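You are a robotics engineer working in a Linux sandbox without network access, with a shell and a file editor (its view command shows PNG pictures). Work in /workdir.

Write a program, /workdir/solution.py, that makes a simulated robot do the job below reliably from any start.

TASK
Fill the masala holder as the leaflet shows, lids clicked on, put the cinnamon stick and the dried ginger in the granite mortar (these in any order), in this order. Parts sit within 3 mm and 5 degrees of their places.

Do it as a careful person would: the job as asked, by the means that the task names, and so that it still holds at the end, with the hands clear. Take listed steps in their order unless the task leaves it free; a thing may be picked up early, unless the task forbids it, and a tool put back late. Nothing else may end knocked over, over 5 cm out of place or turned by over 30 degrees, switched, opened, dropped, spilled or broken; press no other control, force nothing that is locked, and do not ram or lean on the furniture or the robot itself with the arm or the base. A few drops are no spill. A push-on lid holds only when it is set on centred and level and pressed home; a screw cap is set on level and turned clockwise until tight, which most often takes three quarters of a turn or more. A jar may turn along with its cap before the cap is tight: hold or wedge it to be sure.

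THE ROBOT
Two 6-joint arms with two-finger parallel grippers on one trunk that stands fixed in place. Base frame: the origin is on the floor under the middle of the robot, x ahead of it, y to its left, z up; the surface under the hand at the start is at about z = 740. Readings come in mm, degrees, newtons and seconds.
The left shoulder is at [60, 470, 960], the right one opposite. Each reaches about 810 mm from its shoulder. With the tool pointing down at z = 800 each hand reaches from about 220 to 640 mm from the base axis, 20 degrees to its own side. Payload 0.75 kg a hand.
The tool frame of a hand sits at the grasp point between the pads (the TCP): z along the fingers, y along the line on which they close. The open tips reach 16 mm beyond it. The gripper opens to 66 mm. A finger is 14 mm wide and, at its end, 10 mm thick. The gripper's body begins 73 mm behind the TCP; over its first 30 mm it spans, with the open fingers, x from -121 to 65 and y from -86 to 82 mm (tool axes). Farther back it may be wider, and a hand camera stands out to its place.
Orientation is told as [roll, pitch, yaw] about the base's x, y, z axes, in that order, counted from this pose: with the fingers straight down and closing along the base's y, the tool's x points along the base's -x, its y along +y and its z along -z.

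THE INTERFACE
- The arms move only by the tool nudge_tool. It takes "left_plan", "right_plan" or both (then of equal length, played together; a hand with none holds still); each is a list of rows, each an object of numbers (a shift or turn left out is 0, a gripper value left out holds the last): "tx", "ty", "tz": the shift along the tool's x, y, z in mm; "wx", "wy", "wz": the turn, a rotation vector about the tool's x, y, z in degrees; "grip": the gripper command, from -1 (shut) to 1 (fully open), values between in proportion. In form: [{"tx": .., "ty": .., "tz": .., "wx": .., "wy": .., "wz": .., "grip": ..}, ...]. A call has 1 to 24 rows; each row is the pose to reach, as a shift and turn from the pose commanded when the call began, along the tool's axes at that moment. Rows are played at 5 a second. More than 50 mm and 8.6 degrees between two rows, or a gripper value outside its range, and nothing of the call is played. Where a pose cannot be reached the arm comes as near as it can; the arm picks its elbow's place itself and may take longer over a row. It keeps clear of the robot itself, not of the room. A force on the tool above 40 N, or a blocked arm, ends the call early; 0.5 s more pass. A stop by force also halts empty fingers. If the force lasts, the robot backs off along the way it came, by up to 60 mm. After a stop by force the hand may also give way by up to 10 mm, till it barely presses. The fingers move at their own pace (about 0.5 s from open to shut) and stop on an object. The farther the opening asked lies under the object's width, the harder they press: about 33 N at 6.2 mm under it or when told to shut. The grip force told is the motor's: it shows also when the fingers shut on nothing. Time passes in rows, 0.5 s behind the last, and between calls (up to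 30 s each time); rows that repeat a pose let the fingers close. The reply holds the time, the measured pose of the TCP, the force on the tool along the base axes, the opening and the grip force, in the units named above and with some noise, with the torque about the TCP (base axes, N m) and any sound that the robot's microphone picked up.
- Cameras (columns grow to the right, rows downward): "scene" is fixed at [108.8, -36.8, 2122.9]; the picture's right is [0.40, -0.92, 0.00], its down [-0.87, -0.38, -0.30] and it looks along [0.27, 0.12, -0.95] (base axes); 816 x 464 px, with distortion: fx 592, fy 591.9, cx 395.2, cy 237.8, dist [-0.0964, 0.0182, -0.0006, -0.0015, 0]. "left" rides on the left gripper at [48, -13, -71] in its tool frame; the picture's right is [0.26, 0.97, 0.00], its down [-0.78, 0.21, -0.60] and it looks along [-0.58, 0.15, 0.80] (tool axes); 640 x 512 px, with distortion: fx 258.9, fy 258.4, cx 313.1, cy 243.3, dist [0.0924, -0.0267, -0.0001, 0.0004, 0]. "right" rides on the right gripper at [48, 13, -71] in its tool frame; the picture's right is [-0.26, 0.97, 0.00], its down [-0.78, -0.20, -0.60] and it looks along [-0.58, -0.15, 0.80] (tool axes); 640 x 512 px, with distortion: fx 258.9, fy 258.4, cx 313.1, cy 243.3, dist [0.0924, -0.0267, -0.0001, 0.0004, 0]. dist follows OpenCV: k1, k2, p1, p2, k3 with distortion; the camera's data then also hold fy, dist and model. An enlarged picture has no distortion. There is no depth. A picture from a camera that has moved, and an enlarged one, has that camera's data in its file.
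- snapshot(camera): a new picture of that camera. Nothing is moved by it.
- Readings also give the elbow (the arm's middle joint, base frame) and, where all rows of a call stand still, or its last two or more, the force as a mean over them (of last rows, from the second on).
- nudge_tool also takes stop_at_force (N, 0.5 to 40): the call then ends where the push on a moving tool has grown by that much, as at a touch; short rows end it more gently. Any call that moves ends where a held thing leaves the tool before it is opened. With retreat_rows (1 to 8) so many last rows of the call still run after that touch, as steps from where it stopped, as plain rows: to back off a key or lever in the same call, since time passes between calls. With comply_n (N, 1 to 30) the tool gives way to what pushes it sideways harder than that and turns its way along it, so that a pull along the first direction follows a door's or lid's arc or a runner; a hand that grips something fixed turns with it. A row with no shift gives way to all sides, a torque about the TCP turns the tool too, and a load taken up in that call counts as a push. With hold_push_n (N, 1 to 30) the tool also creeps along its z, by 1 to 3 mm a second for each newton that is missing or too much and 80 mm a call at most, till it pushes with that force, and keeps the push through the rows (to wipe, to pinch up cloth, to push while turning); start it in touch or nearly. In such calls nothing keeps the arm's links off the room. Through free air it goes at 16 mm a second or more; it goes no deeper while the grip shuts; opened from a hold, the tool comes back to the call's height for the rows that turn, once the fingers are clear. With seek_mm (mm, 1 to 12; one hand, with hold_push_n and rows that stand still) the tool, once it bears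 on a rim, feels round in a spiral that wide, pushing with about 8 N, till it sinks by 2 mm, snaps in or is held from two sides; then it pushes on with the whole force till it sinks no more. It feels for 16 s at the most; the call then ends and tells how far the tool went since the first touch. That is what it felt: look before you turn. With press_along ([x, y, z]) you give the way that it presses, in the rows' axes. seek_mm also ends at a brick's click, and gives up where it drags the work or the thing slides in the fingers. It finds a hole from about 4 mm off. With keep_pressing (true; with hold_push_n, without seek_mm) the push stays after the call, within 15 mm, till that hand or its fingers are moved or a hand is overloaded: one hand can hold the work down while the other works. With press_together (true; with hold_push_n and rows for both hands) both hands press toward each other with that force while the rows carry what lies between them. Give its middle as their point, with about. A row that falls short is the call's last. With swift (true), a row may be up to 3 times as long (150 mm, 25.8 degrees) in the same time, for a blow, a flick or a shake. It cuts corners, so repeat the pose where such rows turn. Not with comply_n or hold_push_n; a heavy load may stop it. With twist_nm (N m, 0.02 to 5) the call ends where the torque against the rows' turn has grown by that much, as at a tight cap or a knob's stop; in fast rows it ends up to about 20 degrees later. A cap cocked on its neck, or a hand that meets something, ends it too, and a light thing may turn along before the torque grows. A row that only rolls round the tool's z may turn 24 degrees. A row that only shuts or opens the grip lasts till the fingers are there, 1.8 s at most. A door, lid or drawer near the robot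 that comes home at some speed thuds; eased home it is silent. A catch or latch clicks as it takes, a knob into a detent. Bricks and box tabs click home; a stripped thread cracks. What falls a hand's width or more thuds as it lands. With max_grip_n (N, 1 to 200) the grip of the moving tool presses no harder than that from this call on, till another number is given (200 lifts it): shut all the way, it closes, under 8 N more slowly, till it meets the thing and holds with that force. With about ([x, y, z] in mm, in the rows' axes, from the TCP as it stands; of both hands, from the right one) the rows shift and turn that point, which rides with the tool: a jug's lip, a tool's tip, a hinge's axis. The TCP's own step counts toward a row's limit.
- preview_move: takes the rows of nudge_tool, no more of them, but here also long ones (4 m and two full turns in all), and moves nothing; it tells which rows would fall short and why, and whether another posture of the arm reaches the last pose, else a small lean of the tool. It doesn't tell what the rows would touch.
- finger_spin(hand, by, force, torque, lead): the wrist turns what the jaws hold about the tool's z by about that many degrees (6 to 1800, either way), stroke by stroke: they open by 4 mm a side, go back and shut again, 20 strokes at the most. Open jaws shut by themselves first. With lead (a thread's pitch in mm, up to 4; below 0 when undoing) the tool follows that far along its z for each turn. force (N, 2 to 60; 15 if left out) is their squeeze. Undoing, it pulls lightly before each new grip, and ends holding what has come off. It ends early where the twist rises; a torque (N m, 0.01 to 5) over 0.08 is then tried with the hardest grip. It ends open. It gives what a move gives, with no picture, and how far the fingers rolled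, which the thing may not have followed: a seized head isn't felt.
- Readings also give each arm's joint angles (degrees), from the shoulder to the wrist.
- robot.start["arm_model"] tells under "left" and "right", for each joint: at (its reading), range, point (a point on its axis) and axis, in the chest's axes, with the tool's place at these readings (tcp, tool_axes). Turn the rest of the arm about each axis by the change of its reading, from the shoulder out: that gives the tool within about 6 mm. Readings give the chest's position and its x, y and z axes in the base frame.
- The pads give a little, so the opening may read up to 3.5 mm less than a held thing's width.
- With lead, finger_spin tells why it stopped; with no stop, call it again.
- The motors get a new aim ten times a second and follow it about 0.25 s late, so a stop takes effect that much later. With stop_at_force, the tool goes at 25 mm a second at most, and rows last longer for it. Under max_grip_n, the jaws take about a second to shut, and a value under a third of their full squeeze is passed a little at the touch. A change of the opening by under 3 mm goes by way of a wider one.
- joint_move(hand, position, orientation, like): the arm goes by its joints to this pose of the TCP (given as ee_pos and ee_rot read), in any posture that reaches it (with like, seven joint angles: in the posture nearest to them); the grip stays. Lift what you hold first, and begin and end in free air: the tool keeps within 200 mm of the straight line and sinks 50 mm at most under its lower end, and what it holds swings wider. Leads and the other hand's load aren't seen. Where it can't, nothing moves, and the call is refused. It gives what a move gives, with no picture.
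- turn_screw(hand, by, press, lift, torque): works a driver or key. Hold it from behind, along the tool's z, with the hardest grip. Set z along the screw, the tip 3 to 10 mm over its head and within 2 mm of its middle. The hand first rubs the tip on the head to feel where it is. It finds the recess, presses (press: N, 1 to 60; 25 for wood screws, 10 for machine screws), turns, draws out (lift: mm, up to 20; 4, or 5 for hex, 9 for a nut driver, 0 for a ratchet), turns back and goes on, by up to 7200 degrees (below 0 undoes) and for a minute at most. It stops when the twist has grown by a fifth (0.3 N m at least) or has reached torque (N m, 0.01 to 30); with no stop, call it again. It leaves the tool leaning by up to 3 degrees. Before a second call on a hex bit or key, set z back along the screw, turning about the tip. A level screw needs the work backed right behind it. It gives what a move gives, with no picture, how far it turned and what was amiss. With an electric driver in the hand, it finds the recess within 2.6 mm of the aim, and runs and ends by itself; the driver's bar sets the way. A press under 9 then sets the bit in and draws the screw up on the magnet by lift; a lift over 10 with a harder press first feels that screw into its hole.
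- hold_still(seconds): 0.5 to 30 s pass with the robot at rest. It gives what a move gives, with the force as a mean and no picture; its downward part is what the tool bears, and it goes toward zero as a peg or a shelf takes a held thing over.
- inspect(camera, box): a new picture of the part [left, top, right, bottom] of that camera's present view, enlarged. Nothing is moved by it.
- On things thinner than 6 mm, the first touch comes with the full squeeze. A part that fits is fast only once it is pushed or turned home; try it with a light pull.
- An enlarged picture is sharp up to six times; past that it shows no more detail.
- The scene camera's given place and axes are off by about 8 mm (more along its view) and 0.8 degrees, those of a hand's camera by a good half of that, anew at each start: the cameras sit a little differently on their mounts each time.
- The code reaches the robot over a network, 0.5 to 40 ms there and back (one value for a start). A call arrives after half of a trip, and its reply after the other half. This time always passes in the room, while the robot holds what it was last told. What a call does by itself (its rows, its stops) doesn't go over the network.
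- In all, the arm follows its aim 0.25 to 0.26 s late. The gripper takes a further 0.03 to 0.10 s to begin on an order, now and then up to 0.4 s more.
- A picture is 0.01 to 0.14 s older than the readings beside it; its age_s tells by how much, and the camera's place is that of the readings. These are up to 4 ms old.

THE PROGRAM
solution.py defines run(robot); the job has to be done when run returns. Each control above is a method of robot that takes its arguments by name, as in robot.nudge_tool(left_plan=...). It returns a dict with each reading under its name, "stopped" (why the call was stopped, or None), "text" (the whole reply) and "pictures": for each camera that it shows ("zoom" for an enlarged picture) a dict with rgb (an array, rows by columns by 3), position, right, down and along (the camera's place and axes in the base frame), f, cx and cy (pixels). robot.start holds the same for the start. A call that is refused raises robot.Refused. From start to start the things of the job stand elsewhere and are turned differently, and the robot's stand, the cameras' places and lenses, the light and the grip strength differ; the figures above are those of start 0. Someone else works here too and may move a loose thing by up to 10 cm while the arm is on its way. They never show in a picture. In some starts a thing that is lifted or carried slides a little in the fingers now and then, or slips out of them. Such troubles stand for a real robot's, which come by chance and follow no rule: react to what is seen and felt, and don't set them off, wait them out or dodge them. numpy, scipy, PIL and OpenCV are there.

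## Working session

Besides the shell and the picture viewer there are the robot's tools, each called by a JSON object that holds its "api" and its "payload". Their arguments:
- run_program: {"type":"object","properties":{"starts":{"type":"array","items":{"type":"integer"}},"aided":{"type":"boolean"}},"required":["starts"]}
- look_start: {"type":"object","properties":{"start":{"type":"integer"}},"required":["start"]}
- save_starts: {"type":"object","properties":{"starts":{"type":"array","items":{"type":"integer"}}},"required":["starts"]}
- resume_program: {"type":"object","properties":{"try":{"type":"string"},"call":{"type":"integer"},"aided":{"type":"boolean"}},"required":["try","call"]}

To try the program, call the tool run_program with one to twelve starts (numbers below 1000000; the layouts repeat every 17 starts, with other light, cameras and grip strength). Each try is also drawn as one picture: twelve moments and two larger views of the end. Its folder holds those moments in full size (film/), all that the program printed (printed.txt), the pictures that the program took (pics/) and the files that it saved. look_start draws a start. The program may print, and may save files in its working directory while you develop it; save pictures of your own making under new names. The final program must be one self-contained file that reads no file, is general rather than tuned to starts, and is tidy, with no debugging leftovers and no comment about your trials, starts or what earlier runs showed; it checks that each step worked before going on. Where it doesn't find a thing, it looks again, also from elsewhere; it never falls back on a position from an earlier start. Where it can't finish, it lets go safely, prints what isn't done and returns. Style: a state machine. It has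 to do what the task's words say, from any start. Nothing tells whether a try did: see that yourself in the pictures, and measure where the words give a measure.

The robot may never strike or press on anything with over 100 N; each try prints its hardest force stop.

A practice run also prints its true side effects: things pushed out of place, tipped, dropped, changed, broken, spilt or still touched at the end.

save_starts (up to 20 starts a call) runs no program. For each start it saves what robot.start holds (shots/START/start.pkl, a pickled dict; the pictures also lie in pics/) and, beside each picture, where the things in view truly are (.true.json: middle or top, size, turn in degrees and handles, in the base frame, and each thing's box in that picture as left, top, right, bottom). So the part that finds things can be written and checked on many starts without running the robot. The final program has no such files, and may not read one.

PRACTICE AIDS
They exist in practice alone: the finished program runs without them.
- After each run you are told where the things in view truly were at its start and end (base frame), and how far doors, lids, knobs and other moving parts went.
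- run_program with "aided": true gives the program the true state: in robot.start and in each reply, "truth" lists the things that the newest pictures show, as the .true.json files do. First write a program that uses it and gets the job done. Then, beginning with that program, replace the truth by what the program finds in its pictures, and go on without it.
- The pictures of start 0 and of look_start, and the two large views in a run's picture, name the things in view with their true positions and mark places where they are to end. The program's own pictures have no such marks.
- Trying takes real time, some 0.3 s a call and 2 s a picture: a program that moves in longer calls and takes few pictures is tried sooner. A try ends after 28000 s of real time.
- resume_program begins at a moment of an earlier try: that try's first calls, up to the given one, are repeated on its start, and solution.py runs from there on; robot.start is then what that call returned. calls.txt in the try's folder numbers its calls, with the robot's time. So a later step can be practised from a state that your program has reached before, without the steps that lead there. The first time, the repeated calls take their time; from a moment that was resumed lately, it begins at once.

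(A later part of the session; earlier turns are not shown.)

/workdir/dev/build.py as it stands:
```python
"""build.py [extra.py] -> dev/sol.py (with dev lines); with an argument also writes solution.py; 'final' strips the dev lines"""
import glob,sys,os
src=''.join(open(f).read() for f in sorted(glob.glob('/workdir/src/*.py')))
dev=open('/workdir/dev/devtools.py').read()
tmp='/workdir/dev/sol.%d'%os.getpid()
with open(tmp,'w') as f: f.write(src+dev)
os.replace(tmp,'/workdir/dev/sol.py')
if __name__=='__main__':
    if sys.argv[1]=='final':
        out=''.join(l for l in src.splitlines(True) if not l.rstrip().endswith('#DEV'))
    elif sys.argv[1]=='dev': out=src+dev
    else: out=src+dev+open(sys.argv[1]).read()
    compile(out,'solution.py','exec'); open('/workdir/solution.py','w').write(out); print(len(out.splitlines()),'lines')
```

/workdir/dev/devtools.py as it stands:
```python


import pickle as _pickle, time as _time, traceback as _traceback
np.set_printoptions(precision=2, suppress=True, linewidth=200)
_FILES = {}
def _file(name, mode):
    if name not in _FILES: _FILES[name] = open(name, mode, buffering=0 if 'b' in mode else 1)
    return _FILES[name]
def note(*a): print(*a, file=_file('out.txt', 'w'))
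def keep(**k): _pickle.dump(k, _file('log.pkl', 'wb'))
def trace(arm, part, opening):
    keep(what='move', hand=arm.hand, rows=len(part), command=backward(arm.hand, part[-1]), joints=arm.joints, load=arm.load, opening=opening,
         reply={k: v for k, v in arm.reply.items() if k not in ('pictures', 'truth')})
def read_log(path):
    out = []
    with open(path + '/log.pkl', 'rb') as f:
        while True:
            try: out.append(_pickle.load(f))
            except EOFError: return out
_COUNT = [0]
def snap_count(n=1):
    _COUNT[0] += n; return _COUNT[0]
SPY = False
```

```bash
cd /workdir && cat src/60_job.py
```

```text
# ---------------------------------------------------------------- the job

MOST_SETBACKS, MOST_MOVES = 8, 90
FEELING = [np.zeros(3)] * 2 + [radius * rot_z(angle + radius)[:, 0]
                               for radius in (1.3, 2.6, 4.0) for angle in np.arange(6) * np.pi / 3]


class Setback(Exception):
    """A step did not work out; the job looks afresh and goes on from what it sees."""


class Job:
    """The state machine: each state is a method that returns the next one.

    At first:        wake - survey - calibrate - survey (- change_surveyor - survey)
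    For each thing:  choose - approach - grasp - carry - aim - insert (- press) - release - check - survey
    Where need be:   search, for what the survey does not show; draw_holder, to bring far seats within reach;
                     set_down instead of insert, for a spice or at a handier spot; look_again, for a seat that
                     is not seen; adapt, to a thing that has slid in the fingers; press_from_above, for a lid
                     that has not clicked
    On a setback:    recover (- carry it back, or put_down) - survey
    At last:         finish
    """

    def __init__(self, robot):
        self.robot = robot
        self.arms = [Arm(robot, hand) for hand in SIDES]
        self.world = World()
        self.scene = Picture.of(robot.start["pictures"]["scene"])
        self.surveyor = None
        self.done, self.checked, self.searched_for = [], set(), set()
        self.move = self.held = self.away = self.calibrated_on = None
        self.setbacks = self.moves = self.tries = 0

    def run(self):
        state = self.wake
        while state:
            note('%6.1f' % max(arm.reply['time_s'] for arm in self.arms), state.__name__)  #DEV
            keep(what='state', name=state.__name__, wall=_time.time(), cpu=_time.process_time(), time=max(arm.reply['time_s'] for arm in self.arms))  #DEV
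            try:
                state = state()
            except Exception as trouble:
                note('SETBACK', repr(trouble), '' if isinstance(trouble, (Setback, Stopped)) else _traceback.format_exc())  #DEV
                print("Setback:", trouble)
                self.setbacks += 1
                state = self.recover if self.setbacks < MOST_SETBACKS + 4 else None
        for seat in SEATS:
            if seat not in self.done:
                print("Not done:", seat.title)

    # What is known

    def planner(self):
        return Planner(self.arms, self.world, self.done)

    def sight(self, arm):
        return Sight(arm, self.world.things + self.planner().placed, self.held)

    def missing(self):
        """The names of which more things are still needed than are seen lying about."""
        names = [seat.name for seat in self.planner().left]
        return {name for name in names if names.count(name) > len(self.world.named(name))}

    def holding(self):
        return self.held is not None and self.move.arm.opening > 4 and self.move.arm.squeeze > 4

    def tool_over(self, height):
        """The tool's pose that has the held thing this high over the place where it is to end."""
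        return shifted(self.move.end, UP * height) @ inverse(self.held.pose)

    def height_over(self):
        return (self.move.arm.tool @ self.held.pose)[2, 3] - self.move.end[2, 3]

    def least_height(self, gap):
        """The height over its place down to which the held thing can go with the fingers this far off the ground."""
        fingers = apply(self.tool_over(0), finger_points(self.move.arm.opening))
        return max((self.world.surface(fingers) + gap - fingers[:, 2]).max(), -2)

    # Ways of the arms; only one at a time is away from its resting place

    def travel(self, arm, goal, **options):
        if self.away not in (None, arm):
            self.park()
        self.away = arm
        arm.run_along(route(arm, goal, self.planner().terrain(), self.held), 36 if self.held is None else 24, **options)

    def park(self):
        if self.away is not None:
            self.travel(self.away, self.away.model.tool(self.away.resting(90 * DEG)))
            self.away = None

    def top_view(self, arm):
        """The work area as the scene camera sees it or, given an arm, that arm's camera from high above."""
        if arm is None:
            self.park()
            replies = (self.robot.inspect(camera="scene", box=box) for box in zoom_boxes(self.scene))
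            snap_count(len(zoom_boxes(self.scene)))  #DEV
            return stitch([Picture.of(reply["pictures"]["zoom"]) for reply in replies])
        tiles = []
        for goal in lookouts(arm):
            self.travel(arm, goal, opening=0)
            tiles += map(arm.enlargement, ABOVE_FINGERS)
        snap_count(len(tiles))  #DEV
        keep(what='lookout', hand=arm.hand, number=snap_count(0), tiles=[(t.focal, t.centre, t.camera) for t in tiles])  #DEV
        return stitch(tiles)

    # States that find things out

    def wake(self):
        for arm in self.arms:
            arm.jump(pose((330, 380 * arm.side, 1030), aimed(0, 0)))
            arm.sweep(arm.resting(40 * DEG), opening=WIDE_OPEN)
            arm.sweep(arm.resting(90 * DEG))
        return self.survey

    def survey(self):
        """See from above where everything is, and whether all that was put in place is there."""
        if not self.world.take_in(self.top_view(self.surveyor)):
            raise Setback("the holder is not in sight")
        self.done = self.world.update(self.done, self.checked)
        if set(self.done) - self.checked:
            self.setbacks = 0
        self.checked = set(self.done)
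        note('   ', snap_count(0), 'holder', self.world.holder[:2, 3], '%.1f' % (yaw_of(self.world.holder) / DEG), ' '.join('%s(%.0f,%.0f,%.0f/%.0f)' % (t.name[:3] + '!' * t.fallen, *t.pose[:3, 3], lean_of(t.pose) / DEG) for t in self.world.things))  #DEV
        self.move = None
        if self.setbacks >= MOST_SETBACKS:
            return self.finish
        if self.calibrated_on is not None:
            if np.abs(as_step(inverse(self.calibrated_on) @ self.world.holder) / spread(2, 0.7)).max() > 1:
                for arm in self.arms:
                    arm.model.forget()
            self.calibrated_on = None
        if not all(arm.model.views for arm in self.arms):
            return self.calibrate
        too_low = unit(self.scene.camera[:3, 3] - self.world.holder[:3, 3])[2] < np.sin(52 * DEG)
        return self.change_surveyor if too_low and self.surveyor is None else self.choose

    def change_surveyor(self):
        """The scene camera stands too low to tell the things apart, so a hand's camera takes over the surveys."""
        world = World(True, self.world.holder)
        if not world.take_in(self.top_view(self.arms[0])):
            raise Setback("the holder is not in sight")
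        self.done = world.update(self.done, self.checked)
        self.world, self.surveyor = world, self.arms[0]
        return self.survey

    def calibrate(self):
        """Learn each arm's errors from pictures of the holder."""
        self.moves += 1
        if self.moves > MOST_MOVES:
            return self.finish
        holder = self.calibrated_on = self.world.holder
        for arm in self.arms:
            model, worst = arm.model, 0
            for goal in itertools.islice(viewpoints(arm, self.planner().terrain()), 0 if model.views else 12):
                self.travel(arm, goal, opening=WIDE_OPEN)
                sight = self.sight(arm)
                if model.fingertips is None:
                    model.fingertips = sight.fingertips()
                fit = sight.holder(holder, *((spread(15, 3), 21, 2) if model.views else (spread(25, 5), 50, 6)))
                fit = sight.holder(fit.pose, spread(15, 3))
                if fit.support > 0.5 and fit.count > 100:
                    model.views.append((arm.joints, holder @ inverse(fit.pose) @ sight.picture.camera))
                    worst = model.solve()
                if len(model.views) == 7 or worst > 7:
                    break
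            note('   ', arm.hand, len(model.views), 'worst %.1f' % worst, 'offsets', model.numbers[:6] / DEG, 'base', model.numbers[12:18] / spread(1, 1), 'mount', model.numbers[18:] / spread(1, 1))  #DEV
            if len(model.views) < 4 or worst > 7:
                model.forget()
                raise Setback(f"the {arm.hand} hand's pictures of the holder do not agree")
        return self.survey

    def search(self):
        """Look with the hands' cameras for what the survey does not show."""
        self.searched_for |= self.missing()
        for arm in self.arms:
            if self.missing() and arm is not self.surveyor:
                self.world.add_from(self.top_view(arm), self.done)
                note('   ', arm.hand, ' '.join('%s(%.0f,%.0f,%.0f/%.0f)' % (t.name[:3] + '!' * t.fallen, *t.pose[:3, 3], lean_of(t.pose) / DEG) for t in self.world.things if t.seen_by_hand))  #DEV
        return self.choose

    def choose(self):
        planner = self.planner()
        self.moves, self.tries = self.moves + 1, 0
        if not planner.due or self.moves > MOST_MOVES:
            return self.finish
        if self.missing() - self.searched_for:
            return self.search
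        for self.world.slack in (0, 3, 6):
            pull = None if self.missing() or self.world.slack else planner.pull()
            self.move = planner.room_for(pull) or pull if pull else planner.next_move()
            if self.move:
                break
        else:
            self.searched_for = set()
            self.world.reconsider(planner.due[0].name)
            raise Setback(f"no way is seen to get the {planner.due[0].title}")
        if self.move is pull:
            return self.draw_holder
        note('   ', self.move.thing.name, self.move.arm.hand, 'to', self.move.seat and self.move.seat.title, 'tilt %.0f effort %.1f' % (np.arcsin(-self.move.grasp[2, 0]) / DEG, self.move.effort), 'SLACK' * self.world.slack)  #DEV
        return self.approach

    # States that handle things

    def draw_holder(self):
        """Draw the holder a little nearer with the shut fingers."""
        pull = self.move
        arm = pull.arm
        self.travel(arm, shifted(pull.start, 70 * UP), opening=0)
        holder = self.holder_seen(self.sight(arm), 12)
        if holder is None:
            raise Setback("the holder is not where it was")
        start = holder @ inverse(self.world.holder) @ pull.start
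        arm.glide(shifted(start, 20 * UP))
        arm.glide(start, 6, free=False)
        if arm.tool[2, 3] > start[2, 3] + 6:
            raise Setback("the fingers missed the hollow")
        way = (pull.end - pull.start)[:3, 3]
        arm.glide(shifted(start, way + 3 * unit(way) - 3 * UP), 6, free=False)
        note('    pulled', arm.tool[:3, 3] - start[:3, 3], way, pull.holder[:2, 3], yaw_of(pull.holder) / DEG)  #DEV
        arm.glide(shifted(arm.tool, -8 * unit(way)), 6, free=False)
        arm.glide(shifted(arm.tool, 60 * UP), free=False)
        self.world.holder = pull.holder
        return self.survey

    def holder_seen(self, sight, reach):
        """Where the hand's camera sees the holder, within this reach of where the survey saw it; or None."""
        fit = sight.holder(self.world.holder, spread((reach / 2, reach / 2, 2), (0.25, 0.25, reach / 6)), reach, 2)
        note('    holder', as_step(inverse(self.world.holder) @ fit.pose) / spread(1, 1), 'support %.2f %d' % (fit.support, fit.count))  #DEV
        return fit.pose if fit.support > 0.6 and fit.count > 8 + reach else None

    def follow_seat(self, sight, reach):
        """Take the place where the held thing is to end from a picture of the holder or, for a lid, of its tin."""
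        move, holder = self.move, self.holder_seen(sight, reach)
        found = holder is not None
        if found:
            move.end, move.holder = holder @ inverse(move.holder) @ move.end, holder
        if move.seat.name == "lid":
            tins = [thing for thing in sight.things if thing.kind_name == "tin"]
            tin, below = min(tins, key=lambda each: apart(each.pose, move.end)), move.end @ flat(0, 0, -41.5)
            sigma = spread((1.5, 1.5, 1) if found else (3, 3, 1), (0.3, 0.3, 0.01))
            fit = sight.thing(tin, below, sigma, 0 if found else 4.5)
            note('    tin', fit.pose[:3, 3] - below[:3, 3], 'support %.2f %d' % (fit.support, fit.count))  #DEV
            if fit.support > (0.3 if found else 0.5):
                move.end, found = shifted(move.end, (fit.pose - below)[:3, 3] * [1, 1, 0]), True
        return found

    def locate(self, reach):
        """Take the pose of the thing that is to be picked up from a picture of the hand's camera, if it is in it."""
        move = self.move
        thing, kind = move.thing, move.thing.kind
        on_holder = within(self.world.holder, HOLDER_SIZE, move.start[:3, 3], -15)
        askew = on_holder or thing.fallen or lean_of(move.start) > 6 * DEG
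        lean = 6 if askew or kind.round and len(self.world.leanings(move.start)) > 1 else 0.3
        if on_holder and kind.round and lean_of(move.start) > 4 * DEG and not thing.measured:
            lean = 16
        height = 5 if on_holder else 2 if kind.round or askew else 1
        sigma = spread((5, 5, height), (lean, lean, 0.01 if kind.round else 4))
        fit = self.sight(move.arm).thing(thing, move.start, sigma, reach)
        note('    found', fit.pose[:3, 3] - move.start[:3, 3], 'lean %.1f (%.1f) yaw %.1f support %.2f %.2f %d' % (lean_of(fit.pose) / DEG, lean_of(move.start) / DEG, wrap(yaw_of(fit.pose) - yaw_of(move.start)) / DEG, fit.support, fit.weakest, fit.count))  #DEV
        found = fit.support > max(0.85 * kind.least_support, 0.4) and fit.weakest > 0.2
        if found:
            thing.pose = move.start = fit.pose
        return found

    def approach(self):
        """Go over the thing and find it there; if it is not found, look once more from farther back."""
        move = self.move
        arm, thing, planned = move.arm, move.thing, move.start
        goal = move.start @ move.grasp
        hover = shifted(goal, UP * max(BOARD_TOP + 88 - goal[2, 3], 45))
        self.travel(arm, hover, opening=GRIPS[thing.kind_name].opening)
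        if not self.locate(9):
            arm.glide(drawn_back(arm, hover, 35, 25))
            if not self.locate(18):
                self.world.things.remove(thing)
                self.world.not_there.append(thing)
                raise Setback(f"the {thing.title} is not where it was")
            self.travel(arm, shifted(move.start @ move.grasp, UP * (hover - goal)[2, 3]))
        out_of_reach = joint_room(arm.model.rough_joints(move.start @ move.grasp)) < -0.3 * DEG
        rethink = apart(planned, move.start) > 9 or move.effort > 25 and not thing.measured
        thing.measured = True
        return self.choose if out_of_reach or rethink else self.grasp

    def grasp(self):
        move = self.move
        arm, thing, grip = move.arm, move.thing, GRIPS[move.thing.kind_name]
        goal, pad = move.start @ move.grasp, 8 * UP
        arm.glide(shifted(goal, move.start[:3, 2] * (thing.kind.size[2] - grip.tips + 8)))
        if not self.locate(0) and not self.locate(4.5):
            raise Setback(f"the {thing.title} is no longer in sight")
        goal = move.start @ move.grasp
        arm.trim(pad, apply(goal, pad), 2.5, 2)
        arm.glide(goal, 10, free=False)
        arm.trim(pad, apply(goal, pad), 1.5, 3)
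        if arm.tool[2, 3] > goal[2, 3] + 2.5:
            arm.sink(arm.tool[2, 3] - goal[2, 3])
        note('    at', (inverse(goal) @ arm.tool)[:3, 3], 'dz %.1f' % (arm.tool[2, 3] - goal[2, 3]), 'q2 %.1f q5 %.1f' % tuple(arm.joints[[1, 4]] / DEG))  #DEV
        if arm.tool[2, 3] > goal[2, 3] + 6:
            raise Setback(f"the fingers do not get down beside the {thing.title}")
        where = inverse(arm.tool) @ thing.pose
        where[1, 3] -= apply(where, move.grip_point)[1]
        arm.relax()
        arm.grip(0)
        note('    width', arm.opening, arm.reply[arm.hand + '_finger_force'])  #DEV
        if not -7 < arm.opening - grip.width < 5:
            self.world.not_there += [thing] * (arm.opening < 3)
            raise Setback(f"the {thing.title} is not between the fingers")
        self.held, arm.load = replace(thing, pose=where), thing.kind.mass
        self.world.things.remove(thing)
        return self.carry

    def carry(self):
        move = self.move
        self.travel(move.arm, self.tool_over(28 + (move.seat.depth if move.seat else 0)))
        return self.aim

    def aim(self):
        """See how the thing sits in the fingers, and where exactly it has to go."""
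        move = self.move
        arm, seat = move.arm, move.seat
        if not self.holding():
            raise Setback(f"the {self.held.title} has slipped out")
        planned = self.tool_over(0)
        sight = self.sight(arm)
        fit = sight.in_hand(move.grip_point)
        note('    in hand', as_step(inverse(self.held.pose) @ fit.pose) / spread(1, 1), 'support %.2f %d' % (fit.support, fit.count), 'width', arm.opening)  #DEV
        if fit.support > 0.4:
            self.held.pose = fit.pose
        elif fit.visible > 50 and seat and seat.depth:
            raise Setback(f"the {self.held.title} is not seen in the fingers")
        if np.abs(as_step(inverse(planned) @ self.tool_over(0)) / spread(8, 7)).max() > 1 and self.tries < 3:
            return self.adapt
        if seat is None:
            return self.set_down
        if not self.follow_seat(sight, 6):
            return self.look_again
        return self.insert if seat.depth else self.set_down

    def look_again(self):
        """Look for the seat more widely and from farther back."""
        move = self.move
        arm, over = move.arm, move.arm.tool
        if not arm.pinned:
            self.travel(arm, drawn_back(arm, over, 25, 45))
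        if not self.follow_seat(self.sight(arm), 18):
            raise Setback("the holder is not where it was")
        self.travel(arm, self.tool_over(28 + move.seat.depth))
        return self.insert if move.seat.depth else self.set_down

    def adapt(self):
        """The thing has shifted in the fingers: find a way to set it down as it is held now, if need be elsewhere."""
        move, held, planner = self.move, self.held, self.planner()
        self.tries += 1
        if move.arm.pinned:
            return self.put_down
        spins = SPINS if held.kind.round else UNTURNED
        way = move.seat and planner.landing(move.arm, held, [move.holder @ move.seat.pose], move.seat.spins)
        if not way:
            spots = [move.end] * (move.seat is None) + planner.free_spots(held)
            move.seat, way = None, planner.landing(move.arm, held, spots, spins + TIPPED * held.kind.round)
        if way:
            move.end = way.where
        else:
            where = move.start @ move.grasp @ held.pose
            lowest = apply(where, held.kind.corners())[:, 2].min()
            move.end = shifted(where, UP * (self.world.surface(where[:3, 3]) - lowest))
        note('    adapt', move.seat and move.seat.title, way and way.effort, move.end[:3, 3])  #DEV
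        return self.carry

    def set_down(self):
        arm, least, before = self.move.arm, max(self.least_height(-1), -1), np.inf
        arm.glide(self.tool_over(least), 8, free=False)
        while self.move.seat is None and least + 3 < self.height_over() < before - 0.7:
            before = self.height_over()
            arm.sink(min(before - least, 6))
        note('    down', (self.move.arm.tool @ self.held.pose - self.move.end)[:3, 3], self.move.arm.reply[self.move.arm.hand + '_wrist_force'])  #DEV
        return self.release

    def insert(self):
        """Lower the thing into its seat; where it meets the rim, feel about for the way in."""
        move = self.move
        arm, depth, least = move.arm, move.seat.depth, self.least_height(2)
        foot, target, home = self.held.pose[:3, 3], move.end[:3, 3], max(depth / 2 + 1, least + 4)
        def miss(): return (apply(arm.tool, foot) - target).round(1), round(lean_of(arm.tool @ self.held.pose) / DEG, 1), arm.reply[arm.hand + '_wrist_force'], arm.sounds  #DEV
        arm.sounds.clear()
        arm.glide(self.tool_over(depth + 8), 6)
        if self.height_over() > depth + 4:
            arm.trim(foot, target, 1.5, 1)
            arm.sink(self.height_over() - depth - 3)
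        arm.trim(foot, target)
        note('    trimmed', *miss())  #DEV
        arm.sink(self.height_over() - max(depth - 7, least))
        note('    entered', *miss())  #DEV
        if not self.held.kind.round:
            arm.trim(foot, target, 0.8, 3)
            note('    centred', *miss())  #DEV
        heights = []
        for offset in FEELING:
            heights.append(self.height_over())
            if heights[-1] < np.median(heights) - 0.9:
                arm.sink(5)
                heights.clear()
                note('    caught', *miss())  #DEV
            if self.height_over() < max(depth - 3.5, least + 3.5):
                if self.height_over() > least + 2:
                    arm.glide(self.tool_over(least), 6, free=False)
                note('    down', *miss())  #DEV
                if self.height_over() < home or not arm.pinned:
                    break
            arm.trim(foot, target + offset, 0.4, 2)
            note('    feel', offset[:2], *miss())  #DEV
        if self.height_over() < home:
            return self.press if move.seat.name == "lid" else self.release
        self.tries += 1
        if self.tries > 2 or arm.pinned:
            raise Setback(f"the {self.held.title} does not go in")
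        arm.relax()
        arm.glide(self.tool_over(depth + 28), 8, free=False)
        return self.aim

    def press(self):
        """Press the held lid down till it clicks, but not so hard that the fingers slide off it."""
        arm = self.move.arm
        for _ in range(7):
            if arm.clicked or self.height_over() < -4.5:
                break
            arm.push(3)
            note('    press', (arm.tool @ self.held.pose - self.move.end)[:3, 3], arm.reply[arm.hand + '_wrist_force'], arm.sounds)  #DEV
        return self.release

    def release(self):
        move = self.move
        arm = move.arm
        move.thing = Thing(self.held.name, arm.tool @ self.held.pose, self.held.fallen)
        self.world.things.append(move.thing)
        self.held, arm.load, self.tries = None, 0.0, 0
        arm.relax()
        arm.grip(arm.opening + 10)
        arm.glide(shifted(arm.tool, 45 * UP), free=False)
        arm.resync()
        return self.check if move.seat else self.survey

    def check(self):
        """See from close by whether the thing sits in its place."""
        move = self.move
        arm, thing, seat = move.arm, move.thing, move.seat
        if seat.depth:
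            sight = self.sight(arm)
            holder = sight.holder(move.holder, spread((3, 3, 2), (0.25, 0.25, 1)), 6, 2)
            fit = sight.thing(thing, move.end, spread(4, (4, 4, 0.01 if thing.kind.round else 4)), 3)
            off = inverse(holder.pose @ seat.pose) @ fit.pose
            note('    check', off[:3, 3], 'lean %.1f yaw %.1f pitch %.1f' % (lean_of(off) / DEG, yaw_of(off) / DEG, np.arcsin(off[2, 0]) / DEG), 'support %.2f %d holder %.2f %d' % (fit.support, fit.count, holder.support, holder.count), arm.sounds)  #DEV
            seen = fit.support > thing.kind.least_support and holder.support > 0.5
            amiss = seen and not seat.holds(off)
            thing.pose = self.world.holder @ seat.pose @ off if seen else thing.pose
            if seat.name == "lid" and not arm.clicked:
                return self.choose if amiss or self.tries else self.press_from_above
            if amiss and seat.name != "lid":
                return self.choose
            if seen:
                self.checked.add(seat)
                self.setbacks = 0
        self.world.things.remove(thing)
        self.done.append(seat)
        return self.survey

    def press_from_above(self):
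        """Press a lid that lies on its tin home with the shut fingertips."""
        move = self.move
        arm = move.arm
        self.tries += 1
        rotation = arm.tool[:3, :3]
        tip = np.array([4.0 * np.sign(-rotation[2, 0]), 0, 16])
        goal = pose(apply(move.end, 15 * UP) - rotation @ tip, rotation)
        arm.glide(shifted(goal, 12 * UP), 8, opening=0)
        arm.trim(tip, move.end[:3, 3], 1.5)
        arm.glide(shifted(goal, -UP), 5, free=False)
        for _ in range(8):
            if not arm.clicked:
                arm.push(4)
                note('    push', (arm.tool - goal)[:3, 3], arm.reply[arm.hand + '_wrist_force'], arm.sounds)  #DEV
        arm.relax()
        arm.glide(shifted(goal, 30 * UP), free=False)
        arm.grip(WIDE_OPEN)
        return self.check

    # States that end a step or the job

    def recover(self):
        """Take a thing that is still held back to where it came from, or else put it down; with an empty hand, rise.

        A spice that has slipped out may have fallen into the mortar; the survey will tell.
        """
        arm, move = self.away, self.move
        if arm is None:
            return self.survey
        arm.relax()
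        holding = self.holding()
        if holding and (arm.pinned or move.end is move.start or self.setbacks > MOST_SETBACKS):
            return self.put_down
        if isinstance(move, Move):
            if self.held and not holding and move.seat and not move.seat.depth:
                self.done.append(move.seat)
            arm.mishaps.append((move.start if self.held is None else move.end) @ move.grasp)
            move.end, move.seat, self.tries = move.start, None, 0
        if not holding:
            self.held, arm.load = None, 0.0
            arm.grip(min(arm.opening + 12, WIDE_OPEN))
        arm.glide(shifted(arm.tool, UP * np.clip(850 - arm.tool[2, 3], 15, 30 if holding else 70)), free=False)
        arm.resync()
        return self.carry if holding else self.survey

    def put_down(self):
        """Lower the held thing, level, on to whatever is under it."""
        arm = self.move.arm
        where = arm.tool @ self.held.pose
        height = min(self.world.surface(apply(where, self.held.kind.footprint())).max() - 1, where[2, 3])
        with contextlib.suppress(Stopped):
            arm.glide(levelled(where, height) @ inverse(self.held.pose), 5, free=False)
        self.move.seat = None
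        return self.release

    def finish(self):
        self.park()


def run(robot):
    Job(robot).run()
```

```bash
cd /workdir && python dev/build.py final && awk 'length>120' solution.py | head; python dev/build.py dev
```

```text
2490 lines
2553 lines
```

{"api": "run_program", "payload": {"starts": [1020,1021,1022,1023,1024,1025,1026,1027,1028,1031]}}

```text
start 1020: the program ran to its end; ended at 792 s after 599 calls; force stops 0; side effects: none; picture: runs/033_start1020/film.png
truly, at the start (base frame, mm): teak masala holder middle [499.0, 66.0, 756.0], turned -90.0 degrees; clove tin middle [389.0, 362.0, 772.0], turned -88.0 degrees; cardamom tin middle [310.0, 316.0, 772.0], turned 137.0 degrees; pepper tin middle [567.0, 404.0, 772.0], turned -119.0 degrees; tea leaf tin middle [318.0, 58.0, 772.0], turned -107.0 degrees; granite mortar middle [452.0, -243.0, 773.0], turned 107.0 degrees; granite pestle middle [571.0, -214.0, 760.0], turned -90.0 degrees; wooden scoop middle [321.0, -157.0, 755.0], turned -95.0 degrees; steel tin lid middle [654.0, 162.0, 753.0], turned 120.0 degrees; steel tin lid middle [444.0, 501.0, 751.0], turned -99.0 degrees; steel tin lid middle [652.0, 403.0, 753.0], turned 110.0 degrees; steel tin lid middle [558.0, 564.0, 747.0], turned -8.0 degrees; cinnamon stick middle [584.0, 295.0, 754.0], turned 70.0 degrees; dried ginger middle [335.0, 166.0, 754.0], turned -42.0 degrees; cream work board middle [484.0, 66.0, 745.0], turned -90.0 degrees
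truly, at the end (base frame, mm): teak masala holder middle [496.0, 63.0, 756.0], turned -90.0 degrees; clove tin middle [560.0, 183.0, 780.0], turned -98.0 degrees; cardamom tin middle [561.0, 104.0, 780.0], turned 72.0 degrees; pepper tin middle [561.0, 24.0, 780.0], turned 165.0 degrees; tea leaf tin middle [563.0, -57.0, 780.0], turned -130.0 degrees; granite mortar middle [449.0, 147.0, 781.0], turned 34.0 degrees; granite pestle middle [472.0, -13.0, 768.0], turned -90.0 degrees; wooden scoop middle [423.0, -13.0, 763.0], turned -89.0 degrees; steel tin lid middle [563.0, -57.0, 803.0], turned 107.0 degrees; steel tin lid middle [560.0, 183.0, 803.0], turned -149.0 degrees; steel tin lid middle [561.0, 24.0, 803.0], turned 74.0 degrees; steel tin lid middle [561.0, 104.0, 803.0], turned -56.0 degrees; cinnamon stick middle [449.0, 147.0, 779.0], turned -39.0 degrees; dried ginger middle [450.0, 146.0, 795.0], turned -41.0 degrees

start 1021: the program ran to its end; ended at 1092 s after 813 calls; force stops 0; side effects: none; picture: runs/033_start1021/film.png
truly, at the start (base frame, mm): teak masala holder middle [497.0, -32.0, 756.0], turned -90.0 degrees; clove tin middle [356.0, 126.0, 772.0], turned 179.0 degrees; cardamom tin middle [346.0, 354.0, 772.0], turned -101.0 degrees; pepper tin middle [449.0, 235.0, 772.0], turned -141.0 degrees; tea leaf tin middle [645.0, 370.0, 772.0], turned -52.0 degrees; granite mortar middle [458.0, -310.0, 773.0], turned -16.0 degrees; granite pestle middle [570.0, -312.0, 760.0], turned -90.0 degrees; wooden scoop middle [325.0, -292.0, 755.0], turned 118.0 degrees; steel tin lid middle [539.0, 358.0, 753.0], turned 80.0 degrees; steel tin lid middle [721.0, 291.0, 747.0], turned -3.0 degrees; steel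 tin lid middle [685.0, 120.0, 751.0], turned -29.0 degrees; steel tin lid middle [455.0, 375.0, 753.0], turned -97.0 degrees; cinnamon stick middle [309.0, 268.0, 754.0], turned -96.0 degrees; dried ginger middle [322.0, -185.0, 754.0], turned -2.0 degrees; cream work board middle [482.0, -32.0, 745.0], turned -90.0 degrees
truly, at the end (base frame, mm): teak masala holder middle [499.0, -31.0, 756.0], turned -90.0 degrees; clove tin middle [565.0, 89.0, 780.0], turned 162.0 degrees; cardamom tin middle [565.0, 9.0, 780.0], turned -25.0 degrees; pepper tin middle [566.0, -70.0, 780.0], turned 141.0 degrees; tea leaf tin middle [567.0, -150.0, 780.0], turned -145.0 degrees; granite mortar middle [453.0, 54.0, 781.0], turned -17.0 degrees; granite pestle middle [479.0, -104.0, 768.0], turned -90.0 degrees; wooden scoop middle [426.0, -105.0, 763.0], turned -90.0 degrees; steel tin lid middle [565.0, 89.0, 803.0], turned 56.0 degrees; steel tin lid middle [567.0, -150.0, 803.0], turned -84.0 degrees; steel tin lid middle [565.0, 9.0, 803.0], turned -74.0 degrees; steel tin lid middle [566.0, -70.0, 803.0], turned -144.0 degrees; cinnamon stick middle [466.0, 64.0, 786.0], turned -53.0 degrees; dried ginger middle [454.0, 54.0, 779.0], turned 131.0 degrees
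Setback: the tea tin does not go in

start 1022: the program ran to its end; ended at 807 s after 585 calls; force stops 0; side effects: none; picture: runs/033_start1022/film.png
truly, at the start (base frame, mm): teak masala holder middle [447.0, 68.0, 756.0], turned -90.0 degrees; clove tin middle [503.0, 519.0, 766.0], turned 74.0 degrees; cardamom tin middle [282.0, 269.0, 772.0], turned -125.0 degrees; pepper tin middle [358.0, 310.0, 772.0], turned 145.0 degrees; tea leaf tin middle [646.0, 408.0, 766.0], turned -73.0 degrees; granite mortar middle [426.0, -265.0, 773.0], turned -141.0 degrees; granite pestle middle [520.0, -212.0, 760.0], turned -90.0 degrees; wooden scoop middle [303.0, -249.0, 755.0], turned 33.0 degrees; steel tin lid middle [541.0, 432.0, 753.0], turned 4.0 degrees; steel tin lid middle [534.0, 286.0, 753.0], turned 97.0 degrees; steel tin lid middle [635.0, 253.0, 751.0], turned 153.0 degrees; steel tin lid middle [369.0, 479.0, 753.0], turned 40.0 degrees; cinnamon stick middle [599.0, 136.0, 754.0], turned -13.0 degrees; dried ginger middle [379.0, -147.0, 754.0], turned 128.0 degrees; cream work board middle [432.0, 68.0, 745.0], turned -90.0 degrees
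truly, at the end (base frame, mm): teak masala holder middle [447.0, 68.0, 756.0], turned -90.0 degrees; clove tin middle [514.0, 187.0, 780.0], turned 46.0 degrees; cardamom tin middle [512.0, 108.0, 780.0], turned -141.0 degrees; pepper tin middle [512.0, 27.0, 780.0], turned -153.0 degrees; tea leaf tin middle [514.0, -53.0, 780.0], turned -103.0 degrees; granite mortar middle [401.0, 152.0, 781.0], turned -5.0 degrees; granite pestle middle [427.0, -9.0, 768.0], turned -90.0 degrees; wooden scoop middle [375.0, -5.0, 763.0], turned -90.0 degrees; steel tin lid middle [512.0, 27.0, 803.0], turned -26.0 degrees; steel tin lid middle [514.0, 187.0, 803.0], turned 137.0 degrees; steel tin lid middle [514.0, -53.0, 803.0], turned 112.0 degrees; steel tin lid middle [512.0, 108.0, 803.0], turned -1.0 degrees; cinnamon stick middle [402.0, 153.0, 779.0], turned -41.0 degrees; dried ginger middle [401.0, 152.0, 795.0], turned 139.0 degrees

start 1023: the program ran to its end; ended at 779 s after 554 calls; force stops 0; side effects: none; picture: runs/033_start1023/film.png
truly, at the start (base frame, mm): teak masala holder middle [497.0, 18.0, 756.0], turned -90.0 degrees; clove tin middle [371.0, 235.0, 772.0], turned 60.0 degrees; cardamom tin middle [333.0, 70.0, 772.0], turned 66.0 degrees; pepper tin middle [360.0, 386.0, 772.0], turned -15.0 degrees; tea leaf tin middle [355.0, 155.0, 772.0], turned -95.0 degrees; granite mortar middle [477.0, -334.0, 773.0], turned -130.0 degrees; granite pestle middle [570.0, -262.0, 760.0], turned -90.0 degrees; wooden scoop middle [328.0, -285.0, 755.0], turned -68.0 degrees; steel tin lid middle [724.0, 267.0, 747.0], turned -129.0 degrees; steel tin lid middle [519.0, 447.0, 752.0], turned -17.0 degrees; steel tin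 lid middle [682.0, 92.0, 751.0], turned 22.0 degrees; steel tin lid middle [562.0, 257.0, 753.0], turned 125.0 degrees; cinnamon stick middle [382.0, 312.0, 754.0], turned -164.0 degrees; dried ginger middle [306.0, 272.0, 754.0], turned -140.0 degrees; cream work board middle [482.0, 18.0, 745.0], turned -90.0 degrees
truly, at the end (base frame, mm): teak masala holder middle [497.0, 19.0, 756.0], turned -90.0 degrees; clove tin middle [563.0, 139.0, 780.0], turned 74.0 degrees; cardamom tin middle [562.0, 59.0, 780.0], turned 115.0 degrees; pepper tin middle [563.0, -21.0, 780.0], turned 55.0 degrees; tea leaf tin middle [563.0, -102.0, 780.0], turned -103.0 degrees; granite mortar middle [453.0, 104.0, 781.0], turned -171.0 degrees; granite pestle middle [477.0, -56.0, 768.0], turned -90.0 degrees; wooden scoop middle [424.0, -56.0, 763.0], turned -90.0 degrees; steel tin lid middle [563.0, -21.0, 803.0], turned -156.0 degrees; steel tin lid middle [563.0, -102.0, 803.0], turned -96.0 degrees; steel tin lid middle [563.0, 139.0, 803.0], turned 78.0 degrees; steel tin lid middle [562.0, 59.0, 803.0], turned 131.0 degrees; cinnamon stick middle [453.0, 104.0, 779.0], turned 136.0 degrees; dried ginger middle [450.0, 104.0, 795.0], turned 136.0 degrees

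start 1024: the program ran to its end; ended at 847 s after 634 calls; force stops 0; side effects: none; picture: runs/033_start1024/film.png
truly, at the start (base frame, mm): teak masala holder middle [461.0, 61.0, 756.0], turned -87.0 degrees; clove tin middle [349.0, 466.0, 772.0], turned 38.0 degrees; cardamom tin middle [347.0, 332.0, 772.0], turned 25.0 degrees; pepper tin middle [308.0, 203.0, 772.0], turned 162.0 degrees; tea leaf tin middle [553.0, 353.0, 772.0], turned 49.0 degrees; granite mortar middle [388.0, -180.0, 773.0], turned -88.0 degrees; granite pestle middle [546.0, -215.0, 760.0], turned -87.0 degrees; wooden scoop middle [325.0, -278.0, 755.0], turned -149.0 degrees; steel tin lid middle [546.0, 522.0, 747.0], turned -4.0 degrees; steel tin lid middle [633.0, 184.0, 752.0], turned -58.0 degrees; steel tin lid middle [428.0, 469.0, 753.0], turned -84.0 degrees; steel tin lid middle [627.0, 273.0, 752.0], turned -30.0 degrees; cinnamon stick middle [466.0, -141.0, 754.0], turned 138.0 degrees; dried ginger middle [283.0, -38.0, 754.0], turned 45.0 degrees; cream work board middle [446.0, 61.0, 745.0], turned -87.0 degrees; leaflet middle [798.0, 49.0, 873.0], turned -91.0 degrees
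truly, at the end (base frame, mm): teak masala holder middle [461.0, 61.0, 756.0], turned -87.0 degrees; clove tin middle [522.0, 183.0, 780.0], turned -5.0 degrees; cardamom tin middle [524.0, 105.0, 780.0], turned 2.0 degrees; pepper tin middle [528.0, 25.0, 780.0], turned 106.0 degrees; tea leaf tin middle [533.0, -56.0, 780.0], turned -30.0 degrees; granite mortar middle [411.0, 143.0, 781.0], turned -134.0 degrees; granite pestle middle [441.0, -16.0, 768.0], turned -88.0 degrees; wooden scoop middle [390.0, -19.0, 763.0], turned -88.0 degrees; steel tin lid middle [533.0, -56.0, 803.0], turned -148.0 degrees; steel tin lid middle [522.0, 183.0, 803.0], turned -56.0 degrees; steel tin lid middle [524.0, 105.0, 803.0], turned -122.0 degrees; steel tin lid middle [528.0, 25.0, 803.0], turned -46.0 degrees; cinnamon stick middle [412.0, 143.0, 779.0], turned 138.0 degrees; dried ginger middle [414.0, 142.0, 795.0], turned -46.0 degrees
Setback: the tea tin is not where it was

start 1025: the program ran to its end; ended at 788 s after 629 calls; force stops 0; side effects: none; picture: runs/033_start1025/film.png
truly, at the start (base frame, mm): teak masala holder middle [497.0, 68.0, 756.0], turned -90.0 degrees; clove tin middle [572.0, 501.0, 770.0], turned 171.0 degrees; cardamom tin middle [335.0, 298.0, 772.0], turned 130.0 degrees; pepper tin middle [625.0, 296.0, 772.0], turned -132.0 degrees; tea leaf tin middle [344.0, 214.0, 772.0], turned 3.0 degrees; granite mortar middle [452.0, -177.0, 773.0], turned 90.0 degrees; granite pestle middle [570.0, -212.0, 760.0], turned -90.0 degrees; wooden scoop middle [406.0, -286.0, 755.0], turned -118.0 degrees; steel tin lid middle [721.0, 365.0, 747.0], turned -57.0 degrees; steel tin lid middle [612.0, 405.0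, 753.0], turned 117.0 degrees; steel tin lid middle [507.0, 507.0, 751.0], turned -178.0 degrees; steel tin lid middle [376.0, 449.0, 753.0], turned -95.0 degrees; cinnamon stick middle [341.0, -161.0, 754.0], turned -45.0 degrees; dried ginger middle [328.0, -60.0, 754.0], turned 140.0 degrees; cream work board middle [482.0, 68.0, 745.0], turned -90.0 degrees
truly, at the end (base frame, mm): teak masala holder middle [497.0, 68.0, 756.0], turned -90.0 degrees; clove tin middle [562.0, 188.0, 780.0], turned 131.0 degrees; cardamom tin middle [562.0, 108.0, 780.0], turned 147.0 degrees; pepper tin middle [564.0, 28.0, 780.0], turned -148.0 degrees; tea leaf tin middle [563.0, -53.0, 780.0], turned -25.0 degrees; granite mortar middle [450.0, 152.0, 781.0], turned 92.0 degrees; granite pestle middle [474.0, -9.0, 768.0], turned -90.0 degrees; wooden scoop middle [422.0, -8.0, 763.0], turned -90.0 degrees; steel tin lid middle [563.0, -53.0, 803.0], turned -84.0 degrees; steel tin lid middle [564.0, 28.0, 803.0], turned 101.0 degrees; steel tin lid middle [562.0, 108.0, 803.0], turned 95.0 degrees; steel tin lid middle [562.0, 188.0, 803.0], turned -121.0 degrees; cinnamon stick middle [450.0, 152.0, 779.0], turned -39.0 degrees; dried ginger middle [450.0, 153.0, 795.0], turned 140.0 degrees

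start 1026: the program ran to its end; ended at 1178 s after 811 calls; force stops 0; side effects: none; picture: runs/033_start1026/film.png
truly, at the start (base frame, mm): teak masala holder middle [547.0, 18.0, 756.0], turned -90.0 degrees; clove tin middle [366.0, 191.0, 772.0], turned -140.0 degrees; cardamom tin middle [554.0, 423.0, 772.0], turned 83.0 degrees; pepper tin middle [479.0, 374.0, 772.0], turned 61.0 degrees; tea leaf tin middle [763.0, 362.0, 766.0], turned 40.0 degrees; granite mortar middle [495.0, -351.0, 773.0], turned -81.0 degrees; granite pestle middle [620.0, -262.0, 760.0], turned -90.0 degrees; wooden scoop middle [521.0, -241.0, 755.0], turned 135.0 degrees; steel tin lid middle [701.0, 469.0, 747.0], turned -23.0 degrees; steel tin lid middle [545.0, 268.0, 753.0], turned -163.0 degrees; steel tin lid middle [654.0, 360.0, 753.0], turned -33.0 degrees; steel tin lid middle [735.0, 227.0, 751.0], turned -151.0 degrees; cinnamon stick middle [404.0, 30.0, 754.0], turned 88.0 degrees; dried ginger middle [391.0, -77.0, 754.0], turned -102.0 degrees; cream work board middle [532.0, 18.0, 745.0], turned -90.0 degrees
truly, at the end (base frame, mm): teak masala holder middle [562.0, 8.0, 756.0], turned -79.0 degrees; clove tin middle [605.0, 137.0, 780.0], turned -109.0 degrees; cardamom tin middle [619.0, 58.0, 780.0], turned 120.0 degrees; pepper tin middle [633.0, -20.0, 780.0], turned 22.0 degrees; tea leaf tin middle [647.0, -99.0, 780.0], turned -73.0 degrees; granite mortar middle [501.0, 84.0, 781.0], turned 49.0 degrees; granite pestle middle [554.0, -73.0, 768.0], turned -79.0 degrees; wooden scoop middle [502.0, -80.0, 763.0], turned -80.0 degrees; steel tin lid middle [619.0, 58.0, 803.0], turned -49.0 degrees; steel tin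 lid middle [633.0, -20.0, 803.0], turned 147.0 degrees; steel tin lid middle [647.0, -99.0, 803.0], turned -81.0 degrees; steel tin lid middle [605.0, 137.0, 803.0], turned 155.0 degrees; cinnamon stick middle [492.0, 72.0, 785.0], turned 139.0 degrees; dried ginger middle [502.0, 86.0, 779.0], turned -41.0 degrees
Setback: the right hand's pictures of the holder do not agree

start 1027: the program ran to its end; ended at 800 s after 530 calls; force stops 0; side effects: none; picture: runs/033_start1027/film.png
truly, at the start (base frame, mm): teak masala holder middle [485.0, -75.0, 756.0], turned -90.0 degrees; clove tin middle [638.0, 48.0, 772.0], turned 157.0 degrees; cardamom tin middle [350.0, 146.0, 772.0], turned -95.0 degrees; pepper tin middle [358.0, 325.0, 772.0], turned 14.0 degrees; tea leaf tin middle [698.0, -172.0, 766.0], turned 91.0 degrees; granite mortar middle [466.0, -342.0, 773.0], turned -178.0 degrees; granite pestle middle [557.0, -355.0, 760.0], turned -90.0 degrees; wooden scoop middle [327.0, -284.0, 755.0], turned -51.0 degrees; steel tin lid middle [479.0, 326.0, 753.0], turned 48.0 degrees; steel tin lid middle [427.0, 240.0, 753.0], turned -73.0 degrees; steel tin lid middle [655.0, 330.0, 752.0], turned 31.0 degrees; steel tin lid middle [718.0, 175.0, 747.0], turned -46.0 degrees; cinnamon stick middle [321.0, -86.0, 754.0], turned -85.0 degrees; dried ginger middle [318.0, -140.0, 754.0], turned 150.0 degrees; cream work board middle [470.0, -75.0, 745.0], turned -90.0 degrees
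truly, at the end (base frame, mm): teak masala holder middle [484.0, -75.0, 756.0], turned -91.0 degrees; clove tin middle [552.0, 45.0, 780.0], turned 122.0 degrees; cardamom tin middle [551.0, -36.0, 780.0], turned -118.0 degrees; pepper tin middle [549.0, -117.0, 780.0], turned -38.0 degrees; tea leaf tin middle [549.0, -196.0, 780.0], turned 155.0 degrees; granite mortar middle [439.0, 11.0, 781.0], turned -65.0 degrees; granite pestle middle [460.0, -151.0, 768.0], turned -90.0 degrees; wooden scoop middle [408.0, -150.0, 763.0], turned -91.0 degrees; steel tin lid middle [552.0, 45.0, 803.0], turned 86.0 degrees; steel tin lid middle [549.0, -117.0, 803.0], turned -87.0 degrees; steel tin lid middle [551.0, -36.0, 803.0], turned -16.0 degrees; steel tin lid middle [549.0, -196.0, 803.0], turned -172.0 degrees; cinnamon stick middle [451.0, 0.0, 788.0], turned -132.0 degrees; dried ginger middle [437.0, 6.0, 779.0], turned 50.0 degrees

start 1028: the program ran to its end; ended at 973 s after 699 calls; force stops 0; side effects: none; picture: runs/033_start1028/film.png
truly, at the start (base frame, mm): teak masala holder middle [507.0, -44.0, 756.0], turned -90.0 degrees; clove tin middle [318.0, 127.0, 772.0], turned 178.0 degrees; cardamom tin middle [537.0, 458.0, 766.0], turned -74.0 degrees; pepper tin middle [435.0, 388.0, 770.0], turned 169.0 degrees; tea leaf tin middle [694.0, 76.0, 769.0], turned -119.0 degrees; granite mortar middle [475.0, -339.0, 773.0], turned -160.0 degrees; granite pestle middle [581.0, -323.0, 760.0], turned -90.0 degrees; wooden scoop middle [355.0, -227.0, 755.0], turned 113.0 degrees; steel tin lid middle [513.0, 289.0, 753.0], turned -9.0 degrees; steel tin lid middle [489.0, 189.0, 753.0], turned 137.0 degrees; steel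 tin lid middle [655.0, 331.0, 753.0], turned 54.0 degrees; steel tin lid middle [662.0, 190.0, 753.0], turned -102.0 degrees; cinnamon stick middle [377.0, 191.0, 754.0], turned -138.0 degrees; dried ginger middle [364.0, -66.0, 754.0], turned 20.0 degrees; cream work board middle [492.0, -44.0, 745.0], turned -90.0 degrees
truly, at the end (base frame, mm): teak masala holder middle [511.0, -40.0, 756.0], turned -89.0 degrees; clove tin middle [575.0, 82.0, 780.0], turned -125.0 degrees; cardamom tin middle [576.0, 0.0, 780.0], turned -25.0 degrees; pepper tin middle [577.0, -78.0, 780.0], turned 100.0 degrees; tea leaf tin middle [577.0, -159.0, 780.0], turned 157.0 degrees; granite mortar middle [463.0, 45.0, 781.0], turned -94.0 degrees; granite pestle middle [487.0, -114.0, 768.0], turned -89.0 degrees; wooden scoop middle [436.0, -114.0, 763.0], turned -90.0 degrees; steel tin lid middle [577.0, -78.0, 803.0], turned -39.0 degrees; steel tin lid middle [577.0, -159.0, 803.0], turned 122.0 degrees; steel tin lid middle [575.0, 82.0, 803.0], turned 30.0 degrees; steel tin lid middle [576.0, 0.0, 803.0], turned -120.0 degrees; cinnamon stick middle [473.0, 58.0, 786.0], turned 147.0 degrees; dried ginger middle [467.0, 41.0, 779.0], turned 133.0 degrees

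start 1031: the program ran to its end; ended at 955 s after 725 calls; force stops 0; side effects: none; picture: runs/033_start1031/film.png
truly, at the start (base frame, mm): teak masala holder middle [494.0, 2.0, 756.0], turned -91.0 degrees; clove tin middle [423.0, 272.0, 772.0], turned 155.0 degrees; cardamom tin middle [346.0, 218.0, 772.0], turned -18.0 degrees; pepper tin middle [523.0, 234.0, 772.0], turned 180.0 degrees; tea leaf tin middle [657.0, 154.0, 772.0], turned -131.0 degrees; granite mortar middle [323.0, -263.0, 773.0], turned -9.0 degrees; granite pestle middle [561.0, -280.0, 760.0], turned -91.0 degrees; wooden scoop middle [614.0, -290.0, 755.0], turned -93.0 degrees; steel tin lid middle [562.0, 425.0, 753.0], turned 153.0 degrees; steel tin lid middle [418.0, 429.0, 753.0], turned -7.0 degrees; steel tin lid middle [597.0, 249.0, 753.0], turned 94.0 degrees; steel tin lid middle [650.0, 57.0, 753.0], turned -175.0 degrees; cinnamon stick middle [312.0, 0.0, 754.0], turned -141.0 degrees; dried ginger middle [637.0, -80.0, 754.0], turned 21.0 degrees; cream work board middle [479.0, 2.0, 745.0], turned -91.0 degrees
truly, at the end (base frame, mm): teak masala holder middle [492.0, 0.0, 756.0], turned -91.0 degrees; clove tin middle [559.0, 118.0, 780.0], turned 148.0 degrees; cardamom tin middle [558.0, 38.0, 780.0], turned -97.0 degrees; pepper tin middle [556.0, -43.0, 780.0], turned 87.0 degrees; tea leaf tin middle [556.0, -121.0, 780.0], turned 164.0 degrees; granite mortar middle [447.0, 87.0, 781.0], turned -85.0 degrees; granite pestle middle [470.0, -75.0, 768.0], turned -91.0 degrees; wooden scoop middle [416.0, -76.0, 763.0], turned -91.0 degrees; steel tin lid middle [559.0, 118.0, 803.0], turned 128.0 degrees; steel tin lid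 middle [556.0, -121.0, 803.0], turned -93.0 degrees; steel tin lid middle [558.0, 38.0, 803.0], turned 75.0 degrees; steel tin lid middle [556.0, -43.0, 803.0], turned 121.0 degrees; cinnamon stick middle [445.0, 85.0, 779.0], turned -45.0 degrees; dried ginger middle [447.0, 84.0, 795.0], turned 135.0 degrees
Setback: the lid is no longer in sight
```

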